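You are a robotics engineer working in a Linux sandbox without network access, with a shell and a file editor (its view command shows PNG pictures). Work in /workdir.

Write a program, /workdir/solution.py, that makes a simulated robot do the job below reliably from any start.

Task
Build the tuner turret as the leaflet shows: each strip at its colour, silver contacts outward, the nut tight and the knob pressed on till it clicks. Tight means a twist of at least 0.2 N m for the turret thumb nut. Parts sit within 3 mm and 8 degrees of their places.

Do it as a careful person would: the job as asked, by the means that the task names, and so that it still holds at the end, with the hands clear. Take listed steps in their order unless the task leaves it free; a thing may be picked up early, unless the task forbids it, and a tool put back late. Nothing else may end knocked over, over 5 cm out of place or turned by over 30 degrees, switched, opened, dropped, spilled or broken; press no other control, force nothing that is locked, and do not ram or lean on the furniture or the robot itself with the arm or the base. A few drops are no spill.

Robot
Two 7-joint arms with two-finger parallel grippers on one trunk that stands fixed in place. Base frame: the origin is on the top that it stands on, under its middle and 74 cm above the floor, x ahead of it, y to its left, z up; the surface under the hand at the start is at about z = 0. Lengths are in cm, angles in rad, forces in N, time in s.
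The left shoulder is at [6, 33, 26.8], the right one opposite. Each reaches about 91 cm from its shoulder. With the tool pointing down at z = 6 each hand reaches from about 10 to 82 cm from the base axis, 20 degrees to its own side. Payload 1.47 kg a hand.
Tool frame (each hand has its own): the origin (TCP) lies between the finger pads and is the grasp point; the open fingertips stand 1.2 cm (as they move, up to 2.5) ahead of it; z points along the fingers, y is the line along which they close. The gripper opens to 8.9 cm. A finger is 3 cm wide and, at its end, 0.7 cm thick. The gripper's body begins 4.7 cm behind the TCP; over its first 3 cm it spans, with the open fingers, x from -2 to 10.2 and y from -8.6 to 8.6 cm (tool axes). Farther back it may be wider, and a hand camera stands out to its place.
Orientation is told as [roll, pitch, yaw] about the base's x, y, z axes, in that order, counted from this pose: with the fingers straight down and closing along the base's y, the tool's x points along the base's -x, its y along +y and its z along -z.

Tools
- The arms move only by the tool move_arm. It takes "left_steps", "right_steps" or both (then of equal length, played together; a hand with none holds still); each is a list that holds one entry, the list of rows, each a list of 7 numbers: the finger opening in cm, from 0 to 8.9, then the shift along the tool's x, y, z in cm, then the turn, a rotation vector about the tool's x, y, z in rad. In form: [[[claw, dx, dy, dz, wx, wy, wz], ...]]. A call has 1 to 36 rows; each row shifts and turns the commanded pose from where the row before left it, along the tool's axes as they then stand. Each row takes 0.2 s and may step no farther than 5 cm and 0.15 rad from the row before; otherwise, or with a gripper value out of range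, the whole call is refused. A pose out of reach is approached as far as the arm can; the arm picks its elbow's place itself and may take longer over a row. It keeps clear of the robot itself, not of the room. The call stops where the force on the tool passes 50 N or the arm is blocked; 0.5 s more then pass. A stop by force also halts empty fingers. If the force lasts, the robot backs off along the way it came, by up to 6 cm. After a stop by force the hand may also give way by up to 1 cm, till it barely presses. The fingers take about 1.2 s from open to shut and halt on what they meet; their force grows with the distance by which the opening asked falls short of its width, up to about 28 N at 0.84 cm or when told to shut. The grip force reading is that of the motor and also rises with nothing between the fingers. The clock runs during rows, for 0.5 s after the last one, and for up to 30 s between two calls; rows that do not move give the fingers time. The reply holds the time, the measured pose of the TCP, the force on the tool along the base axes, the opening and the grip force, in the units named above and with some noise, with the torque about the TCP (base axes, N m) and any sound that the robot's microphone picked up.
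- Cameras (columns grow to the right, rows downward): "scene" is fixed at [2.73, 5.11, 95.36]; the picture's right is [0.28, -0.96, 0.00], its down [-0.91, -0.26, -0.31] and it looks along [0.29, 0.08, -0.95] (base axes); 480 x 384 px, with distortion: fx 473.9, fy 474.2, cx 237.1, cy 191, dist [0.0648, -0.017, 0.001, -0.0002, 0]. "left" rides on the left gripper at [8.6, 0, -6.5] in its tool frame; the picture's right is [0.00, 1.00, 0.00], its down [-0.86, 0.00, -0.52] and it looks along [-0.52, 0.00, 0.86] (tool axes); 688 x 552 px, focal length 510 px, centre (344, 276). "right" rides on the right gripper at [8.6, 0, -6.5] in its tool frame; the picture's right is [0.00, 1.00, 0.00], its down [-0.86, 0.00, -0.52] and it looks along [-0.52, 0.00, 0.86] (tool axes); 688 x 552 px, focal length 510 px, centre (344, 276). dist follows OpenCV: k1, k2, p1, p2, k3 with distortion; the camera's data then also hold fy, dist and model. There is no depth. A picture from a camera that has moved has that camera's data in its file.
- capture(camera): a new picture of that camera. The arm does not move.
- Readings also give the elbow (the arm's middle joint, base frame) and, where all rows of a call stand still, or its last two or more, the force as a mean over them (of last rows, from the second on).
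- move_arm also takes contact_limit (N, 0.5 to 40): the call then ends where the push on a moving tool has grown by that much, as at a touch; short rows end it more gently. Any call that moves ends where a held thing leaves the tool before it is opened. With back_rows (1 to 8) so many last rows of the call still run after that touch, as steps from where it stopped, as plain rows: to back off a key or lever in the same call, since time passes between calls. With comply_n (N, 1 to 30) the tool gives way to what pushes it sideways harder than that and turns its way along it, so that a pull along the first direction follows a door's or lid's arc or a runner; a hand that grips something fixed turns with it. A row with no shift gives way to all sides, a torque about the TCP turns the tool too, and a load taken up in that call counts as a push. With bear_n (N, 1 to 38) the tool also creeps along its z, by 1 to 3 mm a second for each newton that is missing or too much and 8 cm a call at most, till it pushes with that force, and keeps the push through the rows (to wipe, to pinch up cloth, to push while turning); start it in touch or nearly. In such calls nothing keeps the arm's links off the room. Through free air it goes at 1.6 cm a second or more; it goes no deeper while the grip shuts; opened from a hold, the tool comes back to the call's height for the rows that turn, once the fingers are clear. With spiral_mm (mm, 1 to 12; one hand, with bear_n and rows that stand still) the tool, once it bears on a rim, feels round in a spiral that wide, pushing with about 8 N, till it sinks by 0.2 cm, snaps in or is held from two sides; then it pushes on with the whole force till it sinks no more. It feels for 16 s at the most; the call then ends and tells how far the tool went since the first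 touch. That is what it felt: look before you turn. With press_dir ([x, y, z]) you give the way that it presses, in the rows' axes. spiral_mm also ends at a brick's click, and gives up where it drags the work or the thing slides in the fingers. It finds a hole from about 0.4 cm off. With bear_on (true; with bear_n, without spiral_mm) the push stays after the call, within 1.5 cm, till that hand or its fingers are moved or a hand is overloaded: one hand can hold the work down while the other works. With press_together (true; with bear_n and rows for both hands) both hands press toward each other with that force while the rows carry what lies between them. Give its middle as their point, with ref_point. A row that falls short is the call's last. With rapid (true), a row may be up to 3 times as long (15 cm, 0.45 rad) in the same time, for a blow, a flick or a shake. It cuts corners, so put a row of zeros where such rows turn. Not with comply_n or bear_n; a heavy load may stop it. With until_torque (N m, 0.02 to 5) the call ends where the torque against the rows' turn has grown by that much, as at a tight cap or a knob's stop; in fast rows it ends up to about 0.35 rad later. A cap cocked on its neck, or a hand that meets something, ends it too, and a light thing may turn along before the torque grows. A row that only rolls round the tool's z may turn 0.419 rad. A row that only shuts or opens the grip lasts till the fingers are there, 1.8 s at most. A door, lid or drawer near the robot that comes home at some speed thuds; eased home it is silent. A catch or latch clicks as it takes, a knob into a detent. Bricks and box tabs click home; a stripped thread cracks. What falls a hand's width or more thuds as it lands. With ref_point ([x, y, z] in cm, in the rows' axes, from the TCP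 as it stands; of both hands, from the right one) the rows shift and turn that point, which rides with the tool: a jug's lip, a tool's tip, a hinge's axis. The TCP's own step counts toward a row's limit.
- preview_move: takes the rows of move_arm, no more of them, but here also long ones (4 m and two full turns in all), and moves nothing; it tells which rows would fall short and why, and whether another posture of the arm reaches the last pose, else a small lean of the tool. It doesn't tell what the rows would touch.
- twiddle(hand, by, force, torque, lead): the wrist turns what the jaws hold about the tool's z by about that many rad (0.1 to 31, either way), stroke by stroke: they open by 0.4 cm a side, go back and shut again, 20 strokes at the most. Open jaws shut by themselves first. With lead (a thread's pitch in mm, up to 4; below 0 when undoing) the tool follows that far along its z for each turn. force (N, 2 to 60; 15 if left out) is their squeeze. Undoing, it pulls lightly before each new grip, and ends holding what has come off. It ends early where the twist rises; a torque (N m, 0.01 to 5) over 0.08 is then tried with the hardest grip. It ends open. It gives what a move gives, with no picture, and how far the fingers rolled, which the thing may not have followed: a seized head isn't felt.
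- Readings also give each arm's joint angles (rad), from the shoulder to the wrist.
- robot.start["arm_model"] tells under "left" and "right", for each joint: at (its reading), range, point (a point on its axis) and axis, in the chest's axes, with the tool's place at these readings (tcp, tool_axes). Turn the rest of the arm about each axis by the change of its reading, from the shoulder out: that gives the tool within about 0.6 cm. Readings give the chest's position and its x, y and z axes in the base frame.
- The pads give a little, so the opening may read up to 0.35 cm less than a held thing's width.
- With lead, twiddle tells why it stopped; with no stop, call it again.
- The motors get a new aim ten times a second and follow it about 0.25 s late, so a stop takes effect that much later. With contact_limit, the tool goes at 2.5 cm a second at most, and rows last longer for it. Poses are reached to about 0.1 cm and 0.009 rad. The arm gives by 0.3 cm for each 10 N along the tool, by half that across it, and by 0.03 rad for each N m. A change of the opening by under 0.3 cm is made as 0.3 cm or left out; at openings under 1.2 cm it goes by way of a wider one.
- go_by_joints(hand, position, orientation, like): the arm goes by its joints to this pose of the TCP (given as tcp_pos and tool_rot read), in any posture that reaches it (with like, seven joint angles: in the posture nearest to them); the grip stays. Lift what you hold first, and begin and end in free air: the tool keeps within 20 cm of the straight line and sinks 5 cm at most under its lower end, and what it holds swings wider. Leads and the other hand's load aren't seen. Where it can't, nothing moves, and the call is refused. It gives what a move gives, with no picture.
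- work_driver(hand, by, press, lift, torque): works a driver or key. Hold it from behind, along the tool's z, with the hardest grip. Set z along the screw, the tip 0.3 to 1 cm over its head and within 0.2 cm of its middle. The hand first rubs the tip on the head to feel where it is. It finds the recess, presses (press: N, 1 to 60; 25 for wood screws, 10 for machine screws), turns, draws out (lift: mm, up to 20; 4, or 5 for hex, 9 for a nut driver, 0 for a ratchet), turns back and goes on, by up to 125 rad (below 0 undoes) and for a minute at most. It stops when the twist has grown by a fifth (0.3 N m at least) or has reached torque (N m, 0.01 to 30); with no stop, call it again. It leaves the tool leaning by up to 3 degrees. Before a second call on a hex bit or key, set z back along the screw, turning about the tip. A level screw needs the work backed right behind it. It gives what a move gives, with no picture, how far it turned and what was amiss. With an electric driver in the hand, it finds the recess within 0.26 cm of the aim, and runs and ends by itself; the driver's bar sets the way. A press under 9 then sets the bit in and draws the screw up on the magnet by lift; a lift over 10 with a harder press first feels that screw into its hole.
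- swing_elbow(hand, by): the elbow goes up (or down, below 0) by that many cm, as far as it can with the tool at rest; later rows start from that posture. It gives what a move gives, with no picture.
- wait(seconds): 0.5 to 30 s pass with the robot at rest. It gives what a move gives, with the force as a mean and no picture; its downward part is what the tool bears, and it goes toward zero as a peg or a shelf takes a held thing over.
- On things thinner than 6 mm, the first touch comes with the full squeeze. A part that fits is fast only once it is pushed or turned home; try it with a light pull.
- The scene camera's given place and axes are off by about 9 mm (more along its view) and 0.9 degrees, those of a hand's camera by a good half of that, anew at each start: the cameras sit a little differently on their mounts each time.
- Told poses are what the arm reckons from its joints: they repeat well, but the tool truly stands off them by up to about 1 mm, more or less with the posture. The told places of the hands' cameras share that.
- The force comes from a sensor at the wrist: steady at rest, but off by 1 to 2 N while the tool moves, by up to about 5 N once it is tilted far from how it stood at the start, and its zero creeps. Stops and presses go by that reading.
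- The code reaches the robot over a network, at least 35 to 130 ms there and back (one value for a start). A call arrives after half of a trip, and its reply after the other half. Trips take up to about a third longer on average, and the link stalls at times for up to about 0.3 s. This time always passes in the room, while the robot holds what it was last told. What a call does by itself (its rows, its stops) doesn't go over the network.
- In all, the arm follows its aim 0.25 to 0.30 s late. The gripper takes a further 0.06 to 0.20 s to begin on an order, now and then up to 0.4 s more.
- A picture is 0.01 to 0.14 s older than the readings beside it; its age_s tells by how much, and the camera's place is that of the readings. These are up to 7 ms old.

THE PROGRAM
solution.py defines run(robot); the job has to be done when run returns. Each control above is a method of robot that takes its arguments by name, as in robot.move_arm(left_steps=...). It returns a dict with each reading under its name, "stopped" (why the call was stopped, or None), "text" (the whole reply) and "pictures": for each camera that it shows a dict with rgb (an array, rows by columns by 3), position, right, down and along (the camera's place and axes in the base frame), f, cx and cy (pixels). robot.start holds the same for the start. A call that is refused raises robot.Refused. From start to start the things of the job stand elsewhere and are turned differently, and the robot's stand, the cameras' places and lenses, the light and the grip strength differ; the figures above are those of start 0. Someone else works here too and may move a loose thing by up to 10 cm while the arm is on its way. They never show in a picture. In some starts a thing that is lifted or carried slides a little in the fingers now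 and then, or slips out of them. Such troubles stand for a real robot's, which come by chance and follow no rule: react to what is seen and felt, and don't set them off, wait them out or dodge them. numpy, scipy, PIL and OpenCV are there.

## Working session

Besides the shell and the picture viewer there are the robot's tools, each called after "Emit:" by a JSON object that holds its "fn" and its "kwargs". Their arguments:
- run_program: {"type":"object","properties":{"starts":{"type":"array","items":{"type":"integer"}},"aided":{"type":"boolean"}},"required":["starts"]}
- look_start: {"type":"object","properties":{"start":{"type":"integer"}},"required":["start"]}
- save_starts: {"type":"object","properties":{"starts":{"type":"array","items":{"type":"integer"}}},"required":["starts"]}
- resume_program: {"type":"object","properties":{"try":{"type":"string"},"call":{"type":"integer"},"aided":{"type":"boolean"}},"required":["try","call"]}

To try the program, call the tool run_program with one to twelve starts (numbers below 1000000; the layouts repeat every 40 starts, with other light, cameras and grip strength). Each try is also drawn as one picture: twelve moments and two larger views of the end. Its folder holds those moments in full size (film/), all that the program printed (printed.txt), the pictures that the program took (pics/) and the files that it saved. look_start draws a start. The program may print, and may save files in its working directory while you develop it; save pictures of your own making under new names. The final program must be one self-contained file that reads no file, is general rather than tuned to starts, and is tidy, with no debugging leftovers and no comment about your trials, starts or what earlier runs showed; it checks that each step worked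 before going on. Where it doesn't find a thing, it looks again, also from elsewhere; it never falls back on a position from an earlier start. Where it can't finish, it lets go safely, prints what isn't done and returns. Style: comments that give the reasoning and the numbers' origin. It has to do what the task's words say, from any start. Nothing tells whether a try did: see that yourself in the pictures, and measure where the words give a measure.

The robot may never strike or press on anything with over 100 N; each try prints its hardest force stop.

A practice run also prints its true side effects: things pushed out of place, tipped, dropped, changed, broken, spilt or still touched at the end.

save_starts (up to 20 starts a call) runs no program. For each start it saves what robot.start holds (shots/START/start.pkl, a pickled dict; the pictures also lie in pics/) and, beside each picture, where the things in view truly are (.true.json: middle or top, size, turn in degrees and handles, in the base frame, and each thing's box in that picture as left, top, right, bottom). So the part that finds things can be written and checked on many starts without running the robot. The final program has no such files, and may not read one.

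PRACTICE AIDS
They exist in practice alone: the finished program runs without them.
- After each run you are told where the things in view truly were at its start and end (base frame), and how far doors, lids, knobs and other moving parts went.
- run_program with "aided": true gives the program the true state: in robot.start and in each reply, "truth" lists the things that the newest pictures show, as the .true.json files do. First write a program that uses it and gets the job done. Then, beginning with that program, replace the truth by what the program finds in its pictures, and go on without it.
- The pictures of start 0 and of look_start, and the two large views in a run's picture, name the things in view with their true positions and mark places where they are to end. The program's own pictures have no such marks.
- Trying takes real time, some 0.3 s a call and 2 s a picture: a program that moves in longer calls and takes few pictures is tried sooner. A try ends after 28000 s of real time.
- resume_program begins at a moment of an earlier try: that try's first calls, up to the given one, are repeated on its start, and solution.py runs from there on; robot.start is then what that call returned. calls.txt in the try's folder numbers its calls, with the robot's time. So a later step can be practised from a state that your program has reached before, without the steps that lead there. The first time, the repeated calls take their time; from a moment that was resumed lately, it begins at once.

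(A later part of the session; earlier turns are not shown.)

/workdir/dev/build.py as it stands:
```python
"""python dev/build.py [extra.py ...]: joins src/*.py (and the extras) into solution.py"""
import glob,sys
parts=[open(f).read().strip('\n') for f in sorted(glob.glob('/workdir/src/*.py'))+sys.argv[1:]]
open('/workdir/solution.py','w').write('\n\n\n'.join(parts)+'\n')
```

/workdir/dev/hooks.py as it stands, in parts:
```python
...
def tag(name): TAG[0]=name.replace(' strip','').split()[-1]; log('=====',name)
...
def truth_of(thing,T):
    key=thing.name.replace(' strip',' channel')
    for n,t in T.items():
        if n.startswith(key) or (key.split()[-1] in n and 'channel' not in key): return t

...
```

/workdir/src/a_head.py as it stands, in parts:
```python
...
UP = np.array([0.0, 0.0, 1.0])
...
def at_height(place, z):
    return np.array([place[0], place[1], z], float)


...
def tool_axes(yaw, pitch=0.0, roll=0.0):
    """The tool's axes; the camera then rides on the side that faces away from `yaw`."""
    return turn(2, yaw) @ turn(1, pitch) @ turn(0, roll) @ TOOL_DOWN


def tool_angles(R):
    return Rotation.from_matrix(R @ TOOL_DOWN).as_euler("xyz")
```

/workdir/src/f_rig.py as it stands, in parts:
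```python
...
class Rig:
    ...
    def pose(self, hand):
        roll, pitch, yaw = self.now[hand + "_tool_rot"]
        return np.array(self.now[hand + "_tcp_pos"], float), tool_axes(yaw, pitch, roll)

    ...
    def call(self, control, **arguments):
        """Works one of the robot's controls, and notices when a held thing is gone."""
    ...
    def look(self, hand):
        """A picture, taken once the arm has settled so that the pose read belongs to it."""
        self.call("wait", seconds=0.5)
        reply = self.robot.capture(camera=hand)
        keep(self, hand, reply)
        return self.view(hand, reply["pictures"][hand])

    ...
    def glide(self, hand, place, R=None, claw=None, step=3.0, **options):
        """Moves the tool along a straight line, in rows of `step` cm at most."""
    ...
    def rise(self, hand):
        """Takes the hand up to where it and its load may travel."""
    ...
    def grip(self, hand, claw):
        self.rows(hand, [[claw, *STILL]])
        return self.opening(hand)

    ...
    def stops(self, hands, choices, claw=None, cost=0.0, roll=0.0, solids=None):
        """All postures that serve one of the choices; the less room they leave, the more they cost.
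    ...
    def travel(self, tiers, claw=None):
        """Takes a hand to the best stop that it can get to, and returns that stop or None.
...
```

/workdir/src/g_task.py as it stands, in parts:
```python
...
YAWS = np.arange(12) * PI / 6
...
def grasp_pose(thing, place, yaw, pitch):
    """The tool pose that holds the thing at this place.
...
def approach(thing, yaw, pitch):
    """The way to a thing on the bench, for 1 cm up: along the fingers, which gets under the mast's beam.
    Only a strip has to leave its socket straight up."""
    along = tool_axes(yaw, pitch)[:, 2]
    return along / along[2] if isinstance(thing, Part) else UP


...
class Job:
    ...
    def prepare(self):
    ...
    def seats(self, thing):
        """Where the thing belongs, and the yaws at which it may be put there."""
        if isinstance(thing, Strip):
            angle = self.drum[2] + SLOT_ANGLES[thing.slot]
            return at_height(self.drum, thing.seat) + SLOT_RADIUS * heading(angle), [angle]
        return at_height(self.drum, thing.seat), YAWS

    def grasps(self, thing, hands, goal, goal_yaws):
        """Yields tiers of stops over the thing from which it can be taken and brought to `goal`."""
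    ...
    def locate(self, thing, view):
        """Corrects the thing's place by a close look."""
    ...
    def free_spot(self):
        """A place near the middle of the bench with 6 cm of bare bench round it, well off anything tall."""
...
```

```bash
cd /workdir; for d in runs/032*; do echo "## $d"; grep -h "^DROP\|^STRAY\|^stray\|SETBACK\|TROUBLE\|LOST" $d/log.txt | grep -v "^SETBACK the .* slipped" | sed 's/ strip / /; s/  */ /g; s/the fingers //' | cut -c1-130; done
```

```text
## runs/032_start41
DROP red h 17.6 0.59 [22.7 10.23 19.54]
STRAY red score 1.93 side 1 hole False [23.62 12.3 1.53 -1.33 1.42] err [0.02 0.1 0.13] tilt 81 76
stray right lay 0.7 1.4 [23.82 12.76 3.07] [ 0. 0. -1.33]
STRAY red score 2.15 side 1 hole False [35.05 6.77 0.6 -1.55 1.57] err [-0.05 -0.03 0. ] tilt 90 90
stray right stand 1.2 2.1 [35.13 3.37 3. ] [-0. 0.79 -1.55]
DROP green h 17.6 0.39 [28.82 19. 19.94]
STRAY green score 2.07 side 2 hole False [36.21 14.65 0.41 -0.62 1.5 ] err [ 0.21 -0.05 0.01] tilt 86 86
stray right lay 1.2 0.7 [38.4 13.09 2.68] [-0. -0. -0.62]
STRAY green score 2.0 side 2 hole False [34.95 6.84 0.41 0. 1.5 ] err [0.15 0.04 0.01] tilt 86 86
stray right lay 1.2 0.7 [37.64 6.84 2.68] [-0. 0. 0.]
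STRAY green score 2.02 side 2 hole False [34.99 6.81 0.41 0. 1.5 ] err [0.19 0.01 0.01] tilt 86 86
stray right lay 1.2 0.7 [37.68 6.82 2.68] [-0. 0. 0.]
STRAY green score 2.01 side 2 hole False [34.98 6.8 0.41 -0.01 1.5 ] err [0.18 0. 0.01] tilt 86 86
stray right lay 1.2 0.7 [37.67 6.78 2.68] [-0. 0. -0.01]
STRAY green score 2.03 side 2 hole False [34.99 6.83 0.41 0. 1.5 ] err [0.09 0.03 0.01] tilt 86 86
stray right lay 1.2 0.7 [37.69 6.84 2.68] [-0. 0. 0.]
STRAY green score 2.02 side 2 hole False [34.99 6.77 0.41 0. 1.5 ] err [ 0.19 -0.03 0.01] tilt 86 86
stray right lay 1.2 0.7 [37.68 6.79 2.68] [-0. 0. 0.]
STRAY green score 2.0 side 2 hole False [34.98 6.83 0.41 0.01 1.5 ] err [0.18 0.03 0.01] tilt 86 86
stray right lay 1.2 0.7 [37.67 6.85 2.68] [-0. 0. 0.01]
STRAY green score 2.01 side 2 hole False [35. 6.8 0.41 0. 1.5 ] err [ 0.1 -0. 0.01] tilt 86 86
stray right lay 1.2 0.7 [37.7 6.8 2.68] [-0. 0. 0.]
TROUBLE the green can't be stood up
DROP grey h 13.0 0 [22.72 25.29 13.61]
STRAY grey score 2.14 side 2 hole False [16.61 41.48 0.41 -1.87 1.5 ] err [ 0.01 -0.02 0.01] tilt 86 86
TROUBLE can't get at the grey strip
DROP black h 8.0 0 [26.15 30.71 8.48]
STRAY black score 1.79 side 0 hole False [23.28 30.9 3.6 2.82 1.57] err [-0.02 0.1 0. ] tilt 90 90
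stray right lay 1.2 1.5 [20.43 31.84 5.96] [ 0. -0.26 2.82]
STRAY black score 1.87 side 0 hole False [35.1 7.06 1.62 -2.6 1.65] err [ 0. -0.04 0.02] tilt 95 94
stray right lay 1.2 0.7 [32.79 5.68 3. ] [ 0. 0. -2.6]
SETBACK stray met something over the black 
STRAY black score 1.87 side 0 hole False [35.15 7.1 1.61 -2.6 1.66] err [ 0.05 -0. 0.01] tilt 95 94
stray right lay 1.2 1.0 [35.51 7.31 3.04] [ 0. 0. -2.6]
SETBACK stray met something over the black 
STRAY black score 1.86 side 0 hole False [35.12 7.17 1.62 -2.61 1.66] err [ 0.02 -0.03 0.02] tilt 95 94
stray right lay 1.15 1.2 [37.62 8.65 3.28] [0. 0. 0.54]
SETBACK stray met something over the black 
STRAY black score 1.87 side 0 hole False [35.03 7.12 1.58 -2.61 1.65] err [ 0.03 0.02 -0.02] tilt 95 94
stray right lay 6.8 2.2 [34.97 7.08 2.44] [-0.08 0. 2.1 ]
TROUBLE the black can't be put down
SETBACK missed the pink 
STRAY pink score 2.0 side 0 hole True [32.21 28.55 3.9 3.47 0. ] err [0.01 0.15 0. ] tilt 0 0
## runs/032_start42
DROP orange h 6.7 0 [22.13 51.7 7.23]
STRAY orange score 2.1 side 0 hole True [22.32 51.7 3.9 3.07 0. ] err [ 0.12 -0. 0. ] tilt 0 3
DROP blue h 17.6 0.76 [27.17 33.75 18.06]
STRAY blue score 2.07 side 1 hole False [31.25 33.63 2. -0.03 1.57] err [ 0.05 -0.07 0. ] tilt 90 90
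stray left stand 1.2 2.3 [34.49 33.54 4.01] [ 0. -0.26 3.11]
DROP white h 17.6 0.98 [29.97 26.66 17.98]
STRAY white score 2.3 side 0 hole False [22.09 18.37 0.6 -0.04 1.57] err [-0.01 -0.03 0. ] tilt 90 90
stray left lay 1.2 1.2 [21.69 18.38 2.68] [ 0. 0. -0.04]
STRAY white score 2.07 side 0 hole False [31.47 3.62 0.6 0.52 1.57] err [0.07 0.02 0. ] tilt 90 90
stray left stand 1.2 3.1 [33.55 4.82 2.96] [ 0. -0.26 -2.62]
SETBACK stray missed the white 
STRAY white score 2.13 side 0 hole False [24.41 -0.11 0.6 0.52 1.57] err [ 0.01 -0.01 0. ] tilt 90 90
stray right stand 1.2 2.2 [27.36 1.6 3. ] [-0. 0.79 0.52]
SETBACK the white isn't where it was 
STRAY white score 2.08 side 2 hole False [29.76 6.56 0.41 2.1 1.5 ] err [0.06 0.06 0.01] tilt 86 86
stray right stand 1.2 2.0 [28.37 8.94 3.11] [ 0. -0.52 -1.04]
SETBACK stray met something over the white 
STRAY white score 2.07 side 2 hole False [29.73 6.57 0.41 2.1 1.5 ] err [0.03 0.07 0.01] tilt 86 86
stray right lay 1.2 0.9 [29.94 6.22 2.66] [ 0. 0. -1.05]
STRAY white score 2.16 side 2 hole False [31.44 3.56 0.41 2.09 1.5 ] err [0.04 0.06 0.01] tilt 86 86
stray right stand 1.2 2.0 [30.08 5.95 3.11] [ 0. -0.52 -1.05]
DROP pink h 10.3 0 [31.67 46.96 10.8 ]
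STRAY pink score 2.12 side 1 hole False [26.95 43.65 3.6 -2.57 1.57] err [-0.05 0.05 0. ] tilt 90 90
stray left stand 1.2 3.3 [24.94 42.35 5.96] [ 0. -0.26 0.57]
SETBACK the pink isn't where it was 
STRAY pink score 2.19 side 3 hole False [32.58 5.75 0.6 1.04 1.57] err [-0.02 0.05 0. ] tilt 90 90
stray left stand 1.2 2.2 [33.98 8.13 3.11] [ 0. -0.52 -2.1 ]
LOST in go_by_joints 1454.0 stopped (left hand): the held thing left the tool; the commanded pose is now the measured one ['heard:
STRAY teal score 1.75 side 1 hole False [25.13 34.3 2.71 1.24 1.31] err [0.13 0. 0.01] tilt 75 76
stray left stand 1.2 1.7 [25.98 36.79 5.24] [-0. 0.52 1.24]
SETBACK the teal isn't where it was 
STRAY teal score 1.78 side 1 hole False [31.23 3.05 3.4 -1.46 0. ] err [-0.07 -0.05 0. ] tilt 0 0
## runs/032_start43
DROP orange h 8.6 0 [25.9 29.78 9.12]
STRAY orange score 2.28 side 1 hole False [28.92 35.84 0.6 0.43 1.57] err [ 0.12 -0.06 0. ] tilt 90 90
stray left stand 1.2 3.3 [31.09 36.84 2.96] [ 0. -0.26 -2.71]
DROP blue h 5.3 0 [26.08 17.87 5.85]
STRAY blue score 1.9 side 0 hole True [26.15 17.87 3.9 3.16 0. ] err [0.05 0.07 0. ] tilt 0 0
DROP white h 17.6 0.49 [28.6 12.36 19.88]
STRAY white score 1.93 side 2 hole False [28.46 13.04 1.78 1.56 1.01] err [ 0.06 0.14 -0.02] tilt 58 58
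stray right stand 1.2 1.0 [28.48 14.87 4.99] [ 0. -0.26 -1.58]
SETBACK the white isn't where it was 
STRAY white score 2.21 side 2 hole False [36.98 3.42 0.41 -1.03 1.5 ] err [0.08 0.02 0.01] tilt 86 86
stray right stand 1.2 1.9 [38.72 0.5 3.01] [ 0. 0.79 -1.03]
DROP pink h 14.3 0 [35.81 25.84 14.76]
STRAY pink score 2.36 side 0 hole False [36.2 22.2 3.6 -1.24 1.57] err [-0. 0. 0.] tilt 90 90
stray left stand 1.2 2.1 [37.29 18.97 6. ] [-0. 0.79 -1.24]
SETBACK missed the pink 
STRAY pink score 2.37 side 2 hole False [35.21 7.28 0.41 -1.56 1.5 ] err [ 0.01 -0.02 0.01] tilt 86 86
stray left stand 1.2 2.0 [35.24 4.52 3.11] [ 0. -0.52 1.58]
SETBACK the pink isn't where it was 
STRAY pink score 2.39 side 2 hole False [35.27 8.53 0.41 1.57 1.5 ] err [0.07 0.13 0.01] tilt 86 86
stray left stand 1.2 2.3 [35.26 10.92 2.96] [ 0. -0.26 -1.57]
SETBACK the pink isn't where it was 
STRAY pink score 2.41 side 2 hole False [35.2 8.46 0.41 1.57 1.5 ] err [-0. 0.16 0.01] tilt 86 86
stray left stand 1.2 2.3 [35.19 10.86 2.96] [ 0. -0.26 -1.57]
## runs/032_start44
DROP yellow h 17.6 0.75 [28.38 34.15 18.23]
STRAY yellow score 2.25 side 0 hole False [29.84 38.21 0.6 -0.18 1.57] err [0.04 0.01 0. ] tilt 90 90
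stray left lay 1.15 1.9 [26.99 38.74 2.68] [ 0. 0. -0.18]
STRAY yellow score 2.25 side 0 hole False [29.41 4.98 0.6 2.63 1.57] err [ 0.01 -0.02 0. ] tilt 90 90
stray left stand 1.2 2.5 [27.31 6.15 2.96] [ 0. -0.26 -0.51]
SETBACK the yellow isn't where it was 
STRAY yellow score 2.38 side 0 hole False [32.28 6.95 0.6 0.72 1.57] err [0.08 0.05 0. ] tilt 90 90
stray left stand 1.2 2.2 [34.35 8.77 3.11] [ 0. -0.52 -2.42]
DROP purple h 6.3 0 [37.88 53.38 6.86]
STRAY purple score 1.48 side 0 hole False [36.99 53.09 6.14 2.19 0.56] err [-0.21 -0.81 0.44] tilt 32 20
stray left stand 1.2 0.6 [36.16 54.26 10.03] [ 0. 0. -0.95]
SETBACK stray missed the purple 
STRAY purple score 1.53 side 1 hole False [36.85 53.96 5.71 2.82 0.25] err [0.05 0.46 0.11] tilt 14 17
stray left stand 1.2 0.8 [35.65 53.51 9.67] [ 0.28 0.51 -1.75]
SETBACK the purple isn't where it was 
STRAY purple score 2.29 side 0 hole False [31.46 2. 0.6 -1.45 1.57] err [0.06 0. 0. ] tilt 90 90
stray right stand 1.2 2.2 [31.81 -0.74 3.11] [-0. -0.52 1.7 ]
DROP brown h 17.6 0.93 [29.38 26.15 17.95]
STRAY brown score 1.8 side 0 hole False [15.44 19.42 0.6 1.28 1.57] err [0.04 0.02 0. ] tilt 90 90
stray left lay 1.2 1.0 [16.29 22.3 2.96] [ 0. 0.26 -1.86]
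SETBACK stray met something over the brown 
STRAY brown score 1.79 side 0 hole False [15.42 19.47 0.6 1.29 1.57] err [0.02 0.07 0. ] tilt 90 90
stray left lay 1.2 1.2 [15.31 19.08 2.68] [ 0. 0. -1.85]
SETBACK stray met something over the brown 
STRAY brown score 1.79 side 0 hole False [15.62 19.4 0.6 1.25 1.57] err [0.02 0.1 0. ] tilt 90 90
stray left lay 1.15 2.3 [14.72 16.65 2.68] [ 0. 0. -1.89]
STRAY brown score 1.86 side 0 hole False [29.41 4.99 0.6 -2.08 1.57] err [ 0.01 -0.01 0. ] tilt 90 90
stray left stand 1.2 3.0 [28.23 2.9 2.96] [ 0. -0.26 1.06]
DROP teal h 12.1 0 [25.24 48.76 12.61]
STRAY teal score 2.33 side 0 hole False [24.6 38.95 0.6 -2.92 1.57] err [-0. 0.05 0. ] tilt 90 90
stray left lay 1.2 0.7 [21.97 38.35 2.68] [ 0. 0. -2.92]
STRAY teal score 2.15 side 0 hole False [29.4 5.01 0.6 -1.56 1.57] err [0. 0.01 0. ] tilt 90 90
stray right stand 1.2 2.2 [29.42 2.25 3.11] [ 0. -0.52 1.58]
SETBACK missed the teal 
STRAY teal score 2.26 side 2 hole False [27.63 3.95 0.41 -2.61 1.5 ] err [ 0.03 -0.05 0.01] tilt 86 86
stray right stand 1.2 2.3 [25.57 2.74 2.96] [ 0. -0.26 0.53]
## runs/032_start45
DROP red h 10.3 0 [24.66 24.13 10.75]
STRAY red score 2.06 side 3 hole False [23.57 21.28 0.6 -0.11 1.57] err [0.07 0.08 0. ] tilt 90 90
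TROUBLE can't get at the red strip
DROP green h 14.7 0 [29.71 27.93 15.25]
STRAY green score 1.35 side 0 hole True [29.29 27.53 3.9 6.23 0. ] err [-0.91 0.13 -1.5 ] tilt 0 16
SETBACK the green isn't where it was 
STRAY green score 1.32 side 0 hole True [30. 9.47 6.2 0.51 0. ] err [ -0.2 -17.93 0.8 ] tilt 0 16
SETBACK missed the green 
STRAY green score 1.36 side 0 hole True [29.98 9.46 6.2 0.51 0. ] err [ -0.22 -17.94 0.8 ] tilt 0 16
SETBACK missed the green 
STRAY green score 1.34 side 0 hole True [29.97 9.52 6.2 0.51 0. ] err [ -0.23 -17.88 0.8 ] tilt 0 16
SETBACK missed the green 
STRAY green score 1.39 side 0 hole True [30. 9.44 6.2 0.51 0. ] err [ -0.2 -17.96 0.8 ] tilt 0 16
SETBACK missed the green 
STRAY green score 1.34 side 0 hole True [30.01 9.47 6.2 0.51 0. ] err [ -0.19 -17.93 0.8 ] tilt 0 16
SETBACK missed the green 
STRAY green score 1.32 side 3 hole False [30.19 27.24 5.58 -1.01 0.35] err [-0.01 -0.16 0.18] tilt 20 16
stray left stand 1.2 0.4 [30.45 26.84 9.9 ] [ 0. 0.26 -1.01]
SETBACK stray missed the green 
STRAY green score 1.72 side 0 hole True [29.8 27.9 3.9 3.09 0. ] err [0.1 0. 0. ] tilt 0 0
DROP grey h 7.1 0 [19.92 32.36 7.59]
STRAY grey score 2.12 side 2 hole False [24.86 34.31 3.41 0.64 1.5 ] err [0.06 0.01 0.01] tilt 86 86
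stray left lay 1.2 1.3 [23.8 33.53 5.66] [-0. 0. 0.64]
STRAY grey score 2.03 side 2 hole False [31.13 -5.03 0.41 1.56 1.5 ] err [0.13 0.07 0.01] tilt 86 86
stray right lay 1.2 1.0 [31.17 -2.04 2.96] [ 0. 0.26 -1.58]
STRAY grey score 1.98 side 2 hole False [31. -5.14 0.41 1.04 1.5 ] err [ 0.1 -0.04 0.01] tilt 86 86
stray right stand 1.2 2.3 [32.2 -3.07 2.96] [ 0. -0.26 -2.1 ]
SETBACK the black isn't where it was 
STRAY black score 1.87 side 2 hole False [30.1 44.4 0.41 0.07 1.5 ] err [ 0.2 -0. 0.01] tilt 86 86
stray left stand 1.2 3.0 [32.49 44.57 2.96] [ 0. -0.26 -3.07]
TROUBLE the black can't be put down
## runs/032_start46
DROP orange h 11.2 0 [20.77 55.79 11.75]
STRAY orange score 2.21 side 0 hole False [16.98 62.65 0.6 1.2 1.57] err [0.08 0.05 0. ] tilt 90 90
stray left lay 1.2 1.0 [18.06 65.45 2.96] [ 0. -0.26 1.2 ]
STRAY orange score 1.98 side 0 hole False [29.57 5.34 0.6 0.53 1.57] err [-0.03 -0.06 0. ] tilt 90 90
stray left stand 1.2 2.9 [31.64 6.56 2.96] [ 0. -0.26 -2.61]
SETBACK stray missed the orange 
STRAY orange score 2.11 side 0 hole False [38.22 10.04 0.6 0.53 1.57] err [ 0.02 -0.16 0. ] tilt 90 90
stray left lay 1.2 0.7 [40.55 11.41 2.68] [0. 0. 0.53]
STRAY orange score 1.84 side 0 hole False [29.65 5.33 0.6 0.01 1.57] err [-0.05 -0.07 0. ] tilt 90 90
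stray right stand 1.2 2.2 [32.41 5.37 3.11] [ 0. -0.52 -3.13]
DROP blue h 7.1 0 [14.22 45.85 7.64]
STRAY blue score 2.21 side 3 hole False [ 4.91 50.26 0.6 0.33 1.57] err [0.01 0.06 0. ] tilt 90 90
stray left lay 1.2 0.8 [ 7.47 51.14 2.68] [-0. 0. 0.33]
STRAY blue score 2.06 side 3 hole False [29.66 5.51 0.6 -1.06 1.57] err [-0.04 -0.09 0. ] tilt 90 90
stray right stand 1.2 2.1 [31.32 2.53 3. ] [-0. 0.79 -1.06]
DROP white h 5.4 0 [20.44 46.4 5.92]
STRAY white score 1.67 side 0 hole True [20.48 46.34 3.9 2.56 0. ] err [ 0.08 -0.06 0. ] tilt 0 0
DROP pink h 17.6 0.93 [26.14 26.45 18.02]
STRAY pink score 1.34 side 1 hole False [22.78 25.24 2. -0.96 1.57] err [-3.92 -1.36 -9.4 ] tilt 90 6
TROUBLE can't get at the pink strip
## runs/032_start47
DROP yellow h 5.9 0 [22.67 29.99 6.4 ]
STRAY yellow score 2.06 side 0 hole True [22.66 30.1 3.9 3.19 0. ] err [0.06 0.1 0. ] tilt 0 0
DROP purple h 15.3 0 [27.46 34.28 15.87]
STRAY purple score 2.35 side 0 hole False [41.18 38.54 0.6 0.17 1.57] err [-0.02 0.04 0. ] tilt 90 90
stray left stand 1.2 2.9 [43.54 38.95 2.96] [ 0. -0.26 -2.97]
DROP brown h 17.6 0.42 [29.77 16.1 18.07]
STRAY brown score 1.65 side 1 hole False [26.23 19.79 0.6 -2.93 1.57] err [-0.07 0.09 0. ] tilt 90 90
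stray left lay 6.8 2.4 [26.59 18.13 2.14] [ 0. 0. -1.36]
STRAY brown score 1.62 side 1 hole False [19.34 -4.35 0.6 1.56 1.57] err [0.04 0.05 0. ] tilt 90 90
stray left stand 1.2 2.4 [19.36 -1.59 3.11] [ 0. -0.52 -1.58]
DROP teal h 17.6 0.49 [23.44 20.43 18.2 ]
STRAY teal score 1.89 side 3 hole False [25.26 16.31 1.55 -1.45 1.27] err [0.06 0.01 0.05] tilt 73 72
stray left lay 1.2 1.0 [25.4 15.15 4.12] [-0. -0.26 -1.45]
STRAY teal score 2.1 side 3 hole False [19.32 -4.52 0.6 -3.16 1.57] err [-0.08 -0.02 0. ] tilt 90 90
stray left lay 1.2 0.8 [16.62 -4.46 2.68] [-0. 0. 3.12]
STRAY teal score 2.13 side 3 hole False [19.33 -4.5 0.6 -3.17 1.57] err [-0.07 -0.1 0. ] tilt 90 90
stray left lay 1.2 0.8 [16.63 -4.42 2.68] [-0. 0. 3.11]
STRAY teal score 2.12 side 3 hole False [19.48 -4.47 0.6 -3.17 1.57] err [-0.02 -0.07 0. ] tilt 90 90
stray left lay 1.2 0.8 [16.78 -4.4 2.68] [-0. 0. 3.11]
STRAY teal score 2.12 side 3 hole False [19.41 -4.49 0.6 3.1 1.57] err [-0.09 -0.09 0. ] tilt 90 90
stray left lay 1.2 0.8 [16.71 -4.39 2.68] [0. 0. 3.1]
STRAY teal score 2.09 side 3 hole False [19.34 -4.5 0.6 -3.17 1.57] err [-0.06 -0.1 0. ] tilt 90 90
stray left lay 1.2 0.8 [16.64 -4.43 2.68] [-0. 0. 3.12]
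STRAY teal score 2.12 side 3 hole False [19.4 -4.47 0.6 -3.16 1.57] err [ 0. -0.07 0. ] tilt 90 90
stray left lay 1.2 0.8 [16.7 -4.42 2.68] [-0. 0. 3.12]
STRAY teal score 2.14 side 3 hole False [19.33 -4.5 0.6 -3.17 1.57] err [-0.07 -0. 0. ] tilt 90 90
stray left lay 1.2 0.8 [16.63 -4.44 2.68] [-0. 0. 3.12]
SETBACK stray missed the teal 
TROUBLE the teal can't be stood up
## runs/032_start49
DROP red h 10.1 0 [30.59 32.33 10.58]
STRAY red score 2.09 side 0 hole False [28.16 35.37 3.6 1.25 1.57] err [-0.04 0.07 0. ] tilt 90 90
stray right lay 1.15 2.0 [26.95 31.77 5.68] [ 0. 0. -1.9]
STRAY red score 2.19 side 0 hole False [32.59 5.43 0.6 -1.03 1.57] err [-0.01 0.03 0. ] tilt 90 90
stray right stand 1.2 2.1 [34.33 2.51 3. ] [ 0. 0.79 -1.03]
DROP green h 17.6 0.99 [27.1 21.4 18.02]
STRAY green score 1.92 side 0 hole True [27.03 21.33 6.2 1.58 0. ] err [ 0.03 0.03 -0. ] tilt 0 0
DROP grey h 10.7 0 [29.53 41.6 11.17]
STRAY grey score 2.17 side 0 hole False [23.03 51.14 0.6 -0.07 1.57] err [0.03 0.04 0. ] tilt 90 90
stray left stand 1.2 3.0 [25.78 50.94 3.11] [ 0. -0.52 3.07]
DROP black h 12.8 0 [35.63 43.09 13.31]
STRAY black score 1.53 side 0 hole True [35.7 43.09 3.9 2.69 0. ] err [-0. -0.01 0. ] tilt 0 0
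```

```bash
cd /workdir && awk '/^stray/{n++} n>=3 && n<=4' runs/032_start42/log.txt | grep -v "^leg\|^picture\|^travel\|^strip \|^block" | cut -c1-200 | head -50; echo ....; awk '/^stray/{n++} n>=4 && n<=6' runs/032_start43/log.txt | grep -v "^leg\|^picture\|^travel\|^strip \|^block" | cut -c1-200 | head -60
```

```text
stray left stand 1.2 3.1 [33.55  4.82  2.96] [ 0.   -0.26 -2.62]
  move_arm left t=715.4 p=[33.58, 4.83, 10.95] F=[0.1, 1.0, 0.4] o=2.16  
  move_arm left t=719.2 p=[33.54, 4.83, 3.03] F=[0.1, 1.0, 0.3] o=2.16 {'contact_limit': 6} 
  move_arm left t=720.4 p=[33.55, 4.84, 3.03] F=[0.0, 1.0, 0.6] o=0.0  
SETBACK stray the fingers missed the white strip 
  move_arm left t=721.7 p=[33.55, 4.83, 3.03] F=[0.0, 1.1, 0.5] o=2.2  
  move_arm left t=722.7 p=[33.55, 4.85, 5.05] F=[0.1, 1.4, 0.2] o=2.2  
  move_arm left t=724.5 p=[33.6, 4.84, 20.66] F=[-0.3, 1.1, 0.5] o=2.2  
  move_arm left t=726.9 p=[33.63, 4.84, 20.61] F=[-0.1, 1.0, 0.3] o=8.87  
STRAY white strip score 2.13 side 0 hole False [24.41 -0.11  0.6   0.52  1.57] err [ 0.01 -0.01  0.  ] tilt 90 90
  move_arm right t=793.9 p=[38.68, -36.23, 64.16] F=[0.2, -0.2, 0.2] o=1.67  
stray right stand 1.2 2.2 [27.36  1.6   3.  ] [-0.    0.79  0.52]
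  move_arm right t=799.3 p=[27.39, 1.54, 11.06] F=[-0.9, -0.4, 0.2] o=2.16  
  move_arm right t=803.9 p=[27.39, 1.55, 3.11] F=[-0.2, -0.6, 0.5] o=2.16 {'contact_limit': 6} 
  move_arm right t=805.3 p=[27.4, 1.65, 3.12] F=[-0.5, -0.3, 0.7] o=1.21  
  move_arm right t=806.3 p=[27.35, 1.65, 5.08] F=[-0.3, -0.1, 0.1] o=1.21  
  move_arm right t=808.1 p=[27.34, 1.56, 21.53] F=[-0.6, -0.7, -0.6] o=1.21  
  move_arm right t=815.7 p=[30.17, 5.72, 10.36] F=[-1.0, -0.7, 0.8] o=1.21  
  move_arm right t=819.1 p=[30.21, 5.7, 6.88] F=[-0.8, -0.5, 1.2] o=1.21 {'contact_limit': 5} ["stopped in row 13 (right hand): the force on the tool changed by as much as was asked; the commanded pos
  move_arm right t=820.1 p=[30.21, 5.7, 6.87] F=[-0.8, -0.8, 0.5] o=2.2  
  move_arm right t=821.1 p=[30.17, 5.64, 8.91] F=[-0.7, -0.7, 0.5] o=2.2  
  move_arm right t=822.7 p=[30.2, 5.57, 21.87] F=[-0.8, -0.7, 0.6] o=2.2  
  move_arm right t=824.4 p=[30.21, 5.59, 21.84] F=[-0.8, -0.8, 0.4] o=3.01  
take white strip right (np.float64(5.235987755982989), 0.0) [31.4  3.6  0. ]
  move_arm right t=828.0 p=[31.42, 3.62, 17.81] F=[-0.1, -0.5, 0.1] o=3.01  
head [ 0.05 -0.05  0.  ] 0.05 0.0
SETBACK the white strip isn't where it was 
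  move_arm right t=830.2 p=[31.41, 3.62, 19.73] F=[-0.1, -0.2, 0.1] o=3.01  
  move_arm right t=831.0 p=[31.4, 3.61, 20.6] F=[-0.3, -0.1, -0.1] o=3.01  
  move_arm right t=852.3 p=[38.67, -36.31, 64.07] F=[-0.1, 0.0, 0.2] o=8.87  
STRAY white strip score 2.08 side 2 hole False [29.76  6.56  0.41  2.1   1.5 ] err [0.06 0.06 0.01] tilt 86 86
  move_arm right t=906.2 p=[26.28, 8.47, 21.93] F=[0.3, -0.1, -0.1] o=1.67  
....
stray left stand 1.2 2.1 [37.29 18.97  6.  ] [-0.    0.79 -1.24]
  move_arm left t=897.4 p=[37.31, 18.99, 13.96] F=[0.3, -0.7, 0.1] o=2.16  
  move_arm left t=901.1 p=[37.28, 18.94, 6.1] F=[0.2, -1.0, 0.1] o=2.16 {'contact_limit': 6} 
  move_arm left t=902.3 p=[37.29, 18.93, 6.09] F=[0.2, -1.0, 0.1] o=1.2  
  move_arm left t=903.3 p=[37.29, 18.97, 8.03] F=[0.2, -0.7, -0.1] o=1.2  
  move_arm left t=904.8 p=[37.3, 19.03, 21.61] F=[0.3, -0.3, 0.0] o=1.2  
SLID pink strip 904.8 move_arm [-1.54  0.07  1.  ] dtilt -30 [36.4, 21.9, 17.4] open 1.2
SLID pink strip 907.4 go_by_joints [-1.59  0.    1.03] dtilt -26 [36.0, 17.7, 18.2] open 1.2
SLID pink strip 909.0 go_by_joints [-1.52 -0.    1.02] dtilt -14 [35.4, 13.7, 19.4] open 1.2
SLID pink strip 910.6 go_by_joints [-1.58  0.    0.99] dtilt 3 [34.8, 9.8, 20.8] open 1.2
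SLID pink strip 912.2 go_by_joints [-1.61 -0.02  0.97] dtilt 29 [35.2, 8.0, 21.8] open 1.2
  move_arm left t=913.8 p=[35.2, 3.81, 10.21] F=[0.3, -0.7, -0.2] o=1.2  
  move_arm left t=917.0 p=[35.22, 3.81, 6.42] F=[0.1, -0.6, 0.1] o=1.2 {'contact_limit': 5} 
  move_arm left t=918.1 p=[35.21, 3.81, 6.42] F=[0.0, -0.5, 0.1] o=2.21  
  move_arm left t=919.1 p=[35.18, 3.85, 8.48] F=[0.1, -0.6, 0.3] o=2.21  
  move_arm left t=920.7 p=[35.16, 3.76, 21.8] F=[0.0, -0.7, 0.1] o=2.21  
  move_arm left t=922.1 p=[35.2, 3.78, 21.76] F=[0.1, -0.7, 0.1] o=3.0  
take pink strip left (np.float64(1.5707963267948966), 0.0) [35.2  6.2  0. ]
  move_arm left t=929.1 p=[35.21, 6.18, 17.69] F=[0.0, -0.8, -0.3] o=3.0  
head [0.02 0.06 0.  ] 0.42 0.4
TRUTH pink channel strip lying err [-0.02  1.04 -3.  ] tilt 86 dyaw 1.0
  move_arm left t=931.4 p=[35.22, 6.27, 10.72] F=[-0.1, -1.1, 0.3] o=3.0  
  move_arm left t=933.2 p=[35.21, 6.31, 8.26] F=[0.0, -0.3, 0.1] o=3.0 {'contact_limit': 6} 
  move_arm left t=934.6 p=[35.25, 6.22, 8.28] F=[-0.1, -0.4, 0.2] o=0.0  
SETBACK the fingers missed the pink strip 
  move_arm left t=935.9 p=[35.25, 6.22, 8.27] F=[-0.1, -0.5, 0.1] o=2.21  
  move_arm left t=936.9 p=[35.19, 6.21, 10.24] F=[-0.5, -0.4, -0.2] o=2.21  
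  move_arm left t=938.3 p=[35.21, 6.25, 20.6] F=[0.6, -0.8, 0.0] o=2.21  
  move_arm left t=940.5 p=[35.25, 6.24, 20.6] F=[0.0, -0.8, -0.2] o=8.88  
STRAY pink strip score 2.37 side 2 hole False [35.21  7.28  0.41 -1.56  1.5 ] err [ 0.01 -0.02  0.01] tilt 86 86
  move_arm left t=993.1 p=[33.18, 10.85, 21.98] F=[-0.3, -0.7, 0.4] o=1.63  
stray left stand 1.2 2.0 [35.24  4.52  3.11] [ 0.   -0.52  1.58]
  move_arm left t=1000.1 p=[35.25, 4.48, 11.05] F=[-0.2, -0.6, -0.1] o=2.16  
  move_arm left t=1003.9 p=[35.26, 4.52, 3.15] F=[0.2, -0.7, 0.1] o=2.16 {'contact_limit': 6} 
  move_arm left t=1005.2 p=[35.26, 4.52, 3.16] F=[-0.2, -0.6, 0.2] o=1.2  
  move_arm left t=1006.2 p=[35.22, 4.52, 5.13] F=[0.0, -0.5, -0.2] o=1.2  
  move_arm left t=1008.0 p=[35.25, 4.54, 22.08] F=[0.4, -0.5, -0.2] o=1.2  
  move_arm left t=1016.8 p=[35.2, 3.7, 9.88] F=[-0.1, -0.8, 0.2] o=1.2  
  move_arm left t=1020.0 p=[35.25, 3.66, 6.2] F=[0.6, -1.1, 2.1] o=1.2 {'contact_limit': 5} 
  move_arm left t=1021.2 p=[35.23, 3.65, 6.1] F=[0.1, -0.5, 0.7] o=2.23  
  move_arm left t=1022.1 p=[35.25, 3.68, 8.12] F=[0.0, -1.0, 0.2] o=2.23  
  move_arm left t=1023.7 p=[35.14, 3.71, 20.27] F=[-0.1, -0.4, 0.1] o=2.23  
  move_arm left t=1025.1 p=[35.15, 3.7, 20.29] F=[0.2, -0.5, 0.2] o=3.05  
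take pink strip left (np.float64(4.71238898038469), 0.0) [35.2  6.2  0. ]
  move_arm left t=1030.0 p=[35.17, 6.23, 17.65] F=[-0.3, -0.6, -0.5] o=3.05  
head [0.1 0.2 0. ] 0.19 0.0
SETBACK the pink strip isn't where it was 
  move_arm left t=1032.1 p=[35.18, 6.18, 19.74] F=[-0.1, -0.6, 0.1] o=3.05  
  move_arm left t=1032.9 p=[35.22, 6.2, 20.68] F=[-0.5, -0.9, 0.0] o=3.05  
  move_arm left t=1034.8 p=[35.19, 6.18, 20.64] F=[-0.3, -0.9, -0.1] o=8.88  
STRAY pink strip score 2.39 side 2 hole False [35.27  8.53  0.41  1.57  1.5 ] err [0.07 0.13 0.01] tilt 86 86
  move_arm left t=1087.8 p=[33.21, 12.04, 21.95] F=[0.1, -0.9, -0.3] o=1.63  
stray left stand 1.2 2.3 [35.26 10.92  2.96] [ 0.   -0.26 -1.57]
  move_arm left t=1090.8 p=[35.21, 10.9, 11.01] F=[0.1, -0.2, -0.3] o=2.16  
  move_arm left t=1094.6 p=[35.31, 10.94, 3.01] F=[-0.1, -0.9, -0.1] o=2.16 {'contact_limit': 6} 
  move_arm left t=1096.0 p=[35.32, 10.94, 3.02] F=[0.0, -0.9, 0.1] o=1.2  
  move_arm left t=1096.9 p=[35.22, 10.92, 5.02] F=[0.2, -0.7, -0.4] o=1.2  
  move_arm left t=1098.7 p=[35.26, 10.96, 21.93] F=[0.1, -0.8, -0.3] o=1.2  
  move_arm left t=1107.0 p=[35.25, 3.76, 9.52] F=[0.6, -0.8, -0.3] o=1.2  
  move_arm left t=1110.2 p=[35.19, 3.86, 6.13] F=[0.2, -0.8, 0.8] o=1.2 {'contact_limit': 5} ["stopped in row 13 (left hand): the force on the tool changed by as much as was asked; the commanded pose 
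```

```bash
cd /workdir && cat > dev/x_probe.py <<'EOF'
def run(robot):
    job=Job(robot); rig=job.rig; job.prepare()
    spot=job.free_spot(); hand='right'; print('spot',spot)
    for pitch,roll in ((0,0),(0.13,0),(0.26,0),(0.39,0),(0.52,0),(0.79,0),(-0.13,0),(-0.26,0),(-0.52,0),(0,0.35)):
        ch={}
        for yaw in YAWS:
            R=tool_axes(yaw,pitch,roll); ch[yaw]=[(at_height(spot,h)-2.5*R[:,2]*[1,1,0],R) for h in np.linspace(22,3,4)]
        stop=rig.travel([rig.stops([hand],ch,1.2)],1.2)
        if not stop: print(pitch,'none'); continue
        rig.glide(hand,at_height(stop.pose[0],4.0))
        rig.glide(hand,at_height(stop.pose[0],2.0),step=0.06,contact_limit=2)
        o=rig.call('wait',seconds=1.0); p,R=rig.pose(hand)
        print(pitch,roll,'z',p[2],'F',o[hand+'_ft_force'],'open',o[hand+'_opening'],'model',round(2.5*np.cos(pitch)+1.5*abs(np.sin(pitch)),2),tool_angles(R))
        if pitch==0 and roll==0: tag('finger'); rig.look(hand)
        rig.rise(hand)
    # the pad: grip a standing strip's head with it at several places of the pad
    strip=job.strips[0]
    stop=rig.travel(job.grasps(strip,job.drums,*job.seats(strip)),3.0); hand=stop.hand
    rig.glide(hand,*grasp_pose(strip,strip.place+9.5*UP,*stop.choice)); job.locate(strip,rig.look(hand))
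    p,R=grasp_pose(strip,strip.place,*stop.choice); print(stop.choice)
    for depth in (1.05,0.6,0.4,0.25):
        for x in (0,1.3,1.5,1.7,1.9,-1.5,-1.9):
            rig.glide(hand,p+(1.05-depth)*UP+x*R[:,0],R,claw=2.2)
            print('depth',depth,'x',x,'open',rig.grip(hand,0.0),rig.now[hand+'_ft_force'],(rig.pose(hand)[0]-p)@R,truth_of(strip,{t['name']:t for t in rig.now['truth']})['centre']); rig.grip(hand,2.2)
    rig.rise(hand)
EOF
python dev/build.py dev/hooks.py dev/x_probe.py
```

```text
(no output)
```

Emit:
{"fn": "run_program", "kwargs": {"starts": [49], "aided": true}}

```text
start 49: the program ran to its end; ended at 382 s after 262 calls; force stops 0; side effects: none; picture: runs/033_start49/film.png
truly, at the start (base frame, cm): red channel strip middle [30.6, 32.3, 3.9], turned -115.0 degrees; orange channel strip middle [31.2, 45.3, 3.9], turned -115.0 degrees; yellow channel strip middle [34.0, 39.5, 3.9], turned -115.0 degrees; green channel strip middle [36.8, 33.7, 3.9], turned -115.0 degrees; blue channel strip middle [26.1, 34.4, 3.9], turned -115.0 degrees; purple channel strip middle [40.3, 41.0, 3.9], turned -115.0 degrees; grey channel strip middle [29.5, 41.6, 3.9], turned -115.0 degrees; white channel strip middle [32.3, 35.9, 3.9], turned -115.0 degrees; brown channel strip middle [35.1, 30.1, 3.9], turned -115.0 degrees; black channel strip middle [35.7, 43.1, 3.9], turned -115.0 degrees; pink channel strip middle [38.5, 37.4, 3.9], turned -115.0 degrees; teal channel strip middle [27.8, 38.0, 3.9], turned -115.0 degrees; retaining plate middle [25.0, 0.2, 0.7], turned -79.0 degrees; detent star middle [40.5, -9.0, 0.6], turned 177.0 degrees; nylon collar middle [34.8, -5.2, 0.5], turned 102.0 degrees; turret thumb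 nut middle [16.0, 18.7, 0.7], turned 127.0 degrees
truly, at the end (base frame, cm): red channel strip middle [30.6, 32.2, 3.9], turned -116.0 degrees; orange channel strip middle [31.2, 45.3, 3.9], turned -115.0 degrees; yellow channel strip middle [34.0, 39.5, 3.9], turned -115.0 degrees; green channel strip middle [36.8, 33.7, 3.9], turned -115.0 degrees; blue channel strip middle [26.1, 34.4, 3.9], turned -115.0 degrees; purple channel strip middle [40.3, 41.0, 3.9], turned -115.0 degrees; grey channel strip middle [29.5, 41.6, 3.9], turned -115.0 degrees; white channel strip middle [32.3, 35.9, 3.9], turned -115.0 degrees; brown channel strip middle [35.1, 30.1, 3.9], turned -115.0 degrees; black channel strip middle [35.7, 43.1, 3.9], turned -115.0 degrees; pink channel strip middle [38.5, 37.4, 3.9], turned -115.0 degrees; teal channel strip middle [27.8, 38.0, 3.9], turned -115.0 degrees; retaining plate middle [25.0, 0.2, 0.7], turned -79.0 degrees; turret thumb nut middle [16.0, 18.7, 0.7], turned 127.0 degrees; channel knob middle [4.9, 9.4, 1.0], turned 47.0 degrees; strip block middle [33.0, 37.8, 1.5], turned -115.0 degrees
   -0.26  0.  ]
-0.52 0 z 2.95 F [-0.3, 0.9, 0.0] open 1.15 model 2.91 [-0.   -0.52 -0.  ]
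0 0.35 z 2.77 F [-0.2, 0.1, 0.9] open 1.15 model 2.5 [ 0.35 -0.   -0.53]
(np.float64(2.6903692512503175), 0.0)
depth 1.05 x 0 open 1.21 [0.1, -0.1, -0.2] [0.   0.   0.01] [30.6, 32.3, 3.9]
depth 1.05 x 1.3 open 1.21 [0.2, -0.2, -0.2] [ 1.34  0.04 -0.01] [30.6, 32.3, 3.9]
depth 1.05 x 1.5 open 1.21 [-0.1, -0.2, 0.0] [ 1.52 -0.05  0.03] [30.6, 32.3, 3.9]
depth 1.05 x 1.7 open 1.21 [-0.1, -0.3, -0.2] [ 1.66 -0.05  0.03] [30.6, 32.3, 3.9]
depth 1.05 x 1.9 open 1.21 [0.0, -0.2, -0.1] [ 1.9  -0.06  0.02] [30.6, 32.3, 3.9]
depth 1.05 x -1.5 open 1.21 [0.2, -0.2, 0.0] [-1.53 -0.01  0.  ] [30.6, 32.3, 3.9]
depth 1.05 x -1.9 open 1.21 [0.3, -0.1, -0.1] [-1.87 -0.    0.03] [30.6, 32.3, 3.9]
depth 0.6 x 0 open 1.21 [0.0, -0.2, -0.1] [ 0.06 -0.04 -0.46] [30.6, 32.3, 3.9]
depth 0.6 x 1.3 open 1.21 [0.0, -0.2, 0.1] [ 1.34  0.05 -0.46] [30.6, 32.3, 3.9]
depth 0.6 x 1.5 open 1.21 [0.1, -0.2, -0.2] [ 1.48  0.02 -0.46] [30.6, 32.3, 3.9]
depth 0.6 x 1.7 open 1.21 [0.1, -0.1, -0.3] [ 1.7   0.02 -0.45] [30.6, 32.3, 3.9]
depth 0.6 x 1.9 open 1.21 [-0.1, -0.3, 0.0] [ 1.91  0.04 -0.43] [30.6, 32.3, 3.9]
depth 0.6 x -1.5 open 1.21 [-0.1, -0.2, -0.2] [-1.49 -0.03 -0.41] [30.6, 32.3, 3.9]
depth 0.6 x -1.9 open 1.21 [0.2, -0.2, -0.1] [-1.86 -0.04 -0.44] [30.6, 32.3, 3.9]
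depth 0.4 x 0 open 1.21 [0.0, -0.2, -0.1] [ 0.01  0.01 -0.61] [30.6, 32.3, 3.9]
depth 0.4 x 1.3 open 1.21 [0.3, -0.2, -0.1] [ 1.32 -0.   -0.62] [30.6, 32.3, 3.9]
depth 0.4 x 1.5 open 1.21 [0.1, 0.0, -0.1] [ 1.48  0.02 -0.71] [30.6, 32.3, 3.9]
depth 0.4 x 1.7 open 1.21 [0.1, 0.0, -0.2] [ 1.72  0.01 -0.68] [30.6, 32.3, 3.9]
depth 0.4 x 1.9 open 1.21 [0.1, -0.3, -0.2] [ 1.94  0.02 -0.69] [30.6, 32.3, 3.9]
depth 0.4 x -1.5 open 1.21 [0.1, 0.0, 0.0] [-1.45  0.01 -0.62] [30.6, 32.3, 3.9]
depth 0.4 x -1.9 open 1.21 [0.2, -0.2, -0.1] [-1.86 -0.01 -0.61] [30.6, 32.3, 3.9]
depth 0.25 x 0 open 1.21 [0.1, -0.1, -0.2] [ 0.05  0.   -0.74] [30.6, 32.3, 3.9]
depth 0.25 x 1.3 open 1.21 [0.1, -0.1, -0.1] [ 1.32 -0.01 -0.74] [30.6, 32.3, 3.9]
depth 0.25 x 1.5 open 1.21 [0.2, 0.1, 0.1] [ 1.56  0.   -0.77] [30.6, 32.3, 3.9]
depth 0.25 x 1.7 open 1.21 [-0.1, -0.2, -0.3] [ 1.66  0.01 -0.76] [30.6, 32.3, 3.9]
depth 0.25 x 1.9 open 1.21 [0.1, 0.0, 0.0] [ 1.93  0.01 -0.76] [30.6, 32.3, 3.9]
depth 0.25 x -1.5 open 1.21 [0.0, 0.2, 0.1] [-1.53  0.03 -0.81] [30.6, 32.2, 3.9]
depth 0.25 x -1.9 open 1.21 [0.2, -0.1, -0.2] [-1.91  0.   -0.78] [30.6, 32.3, 3.9]
```

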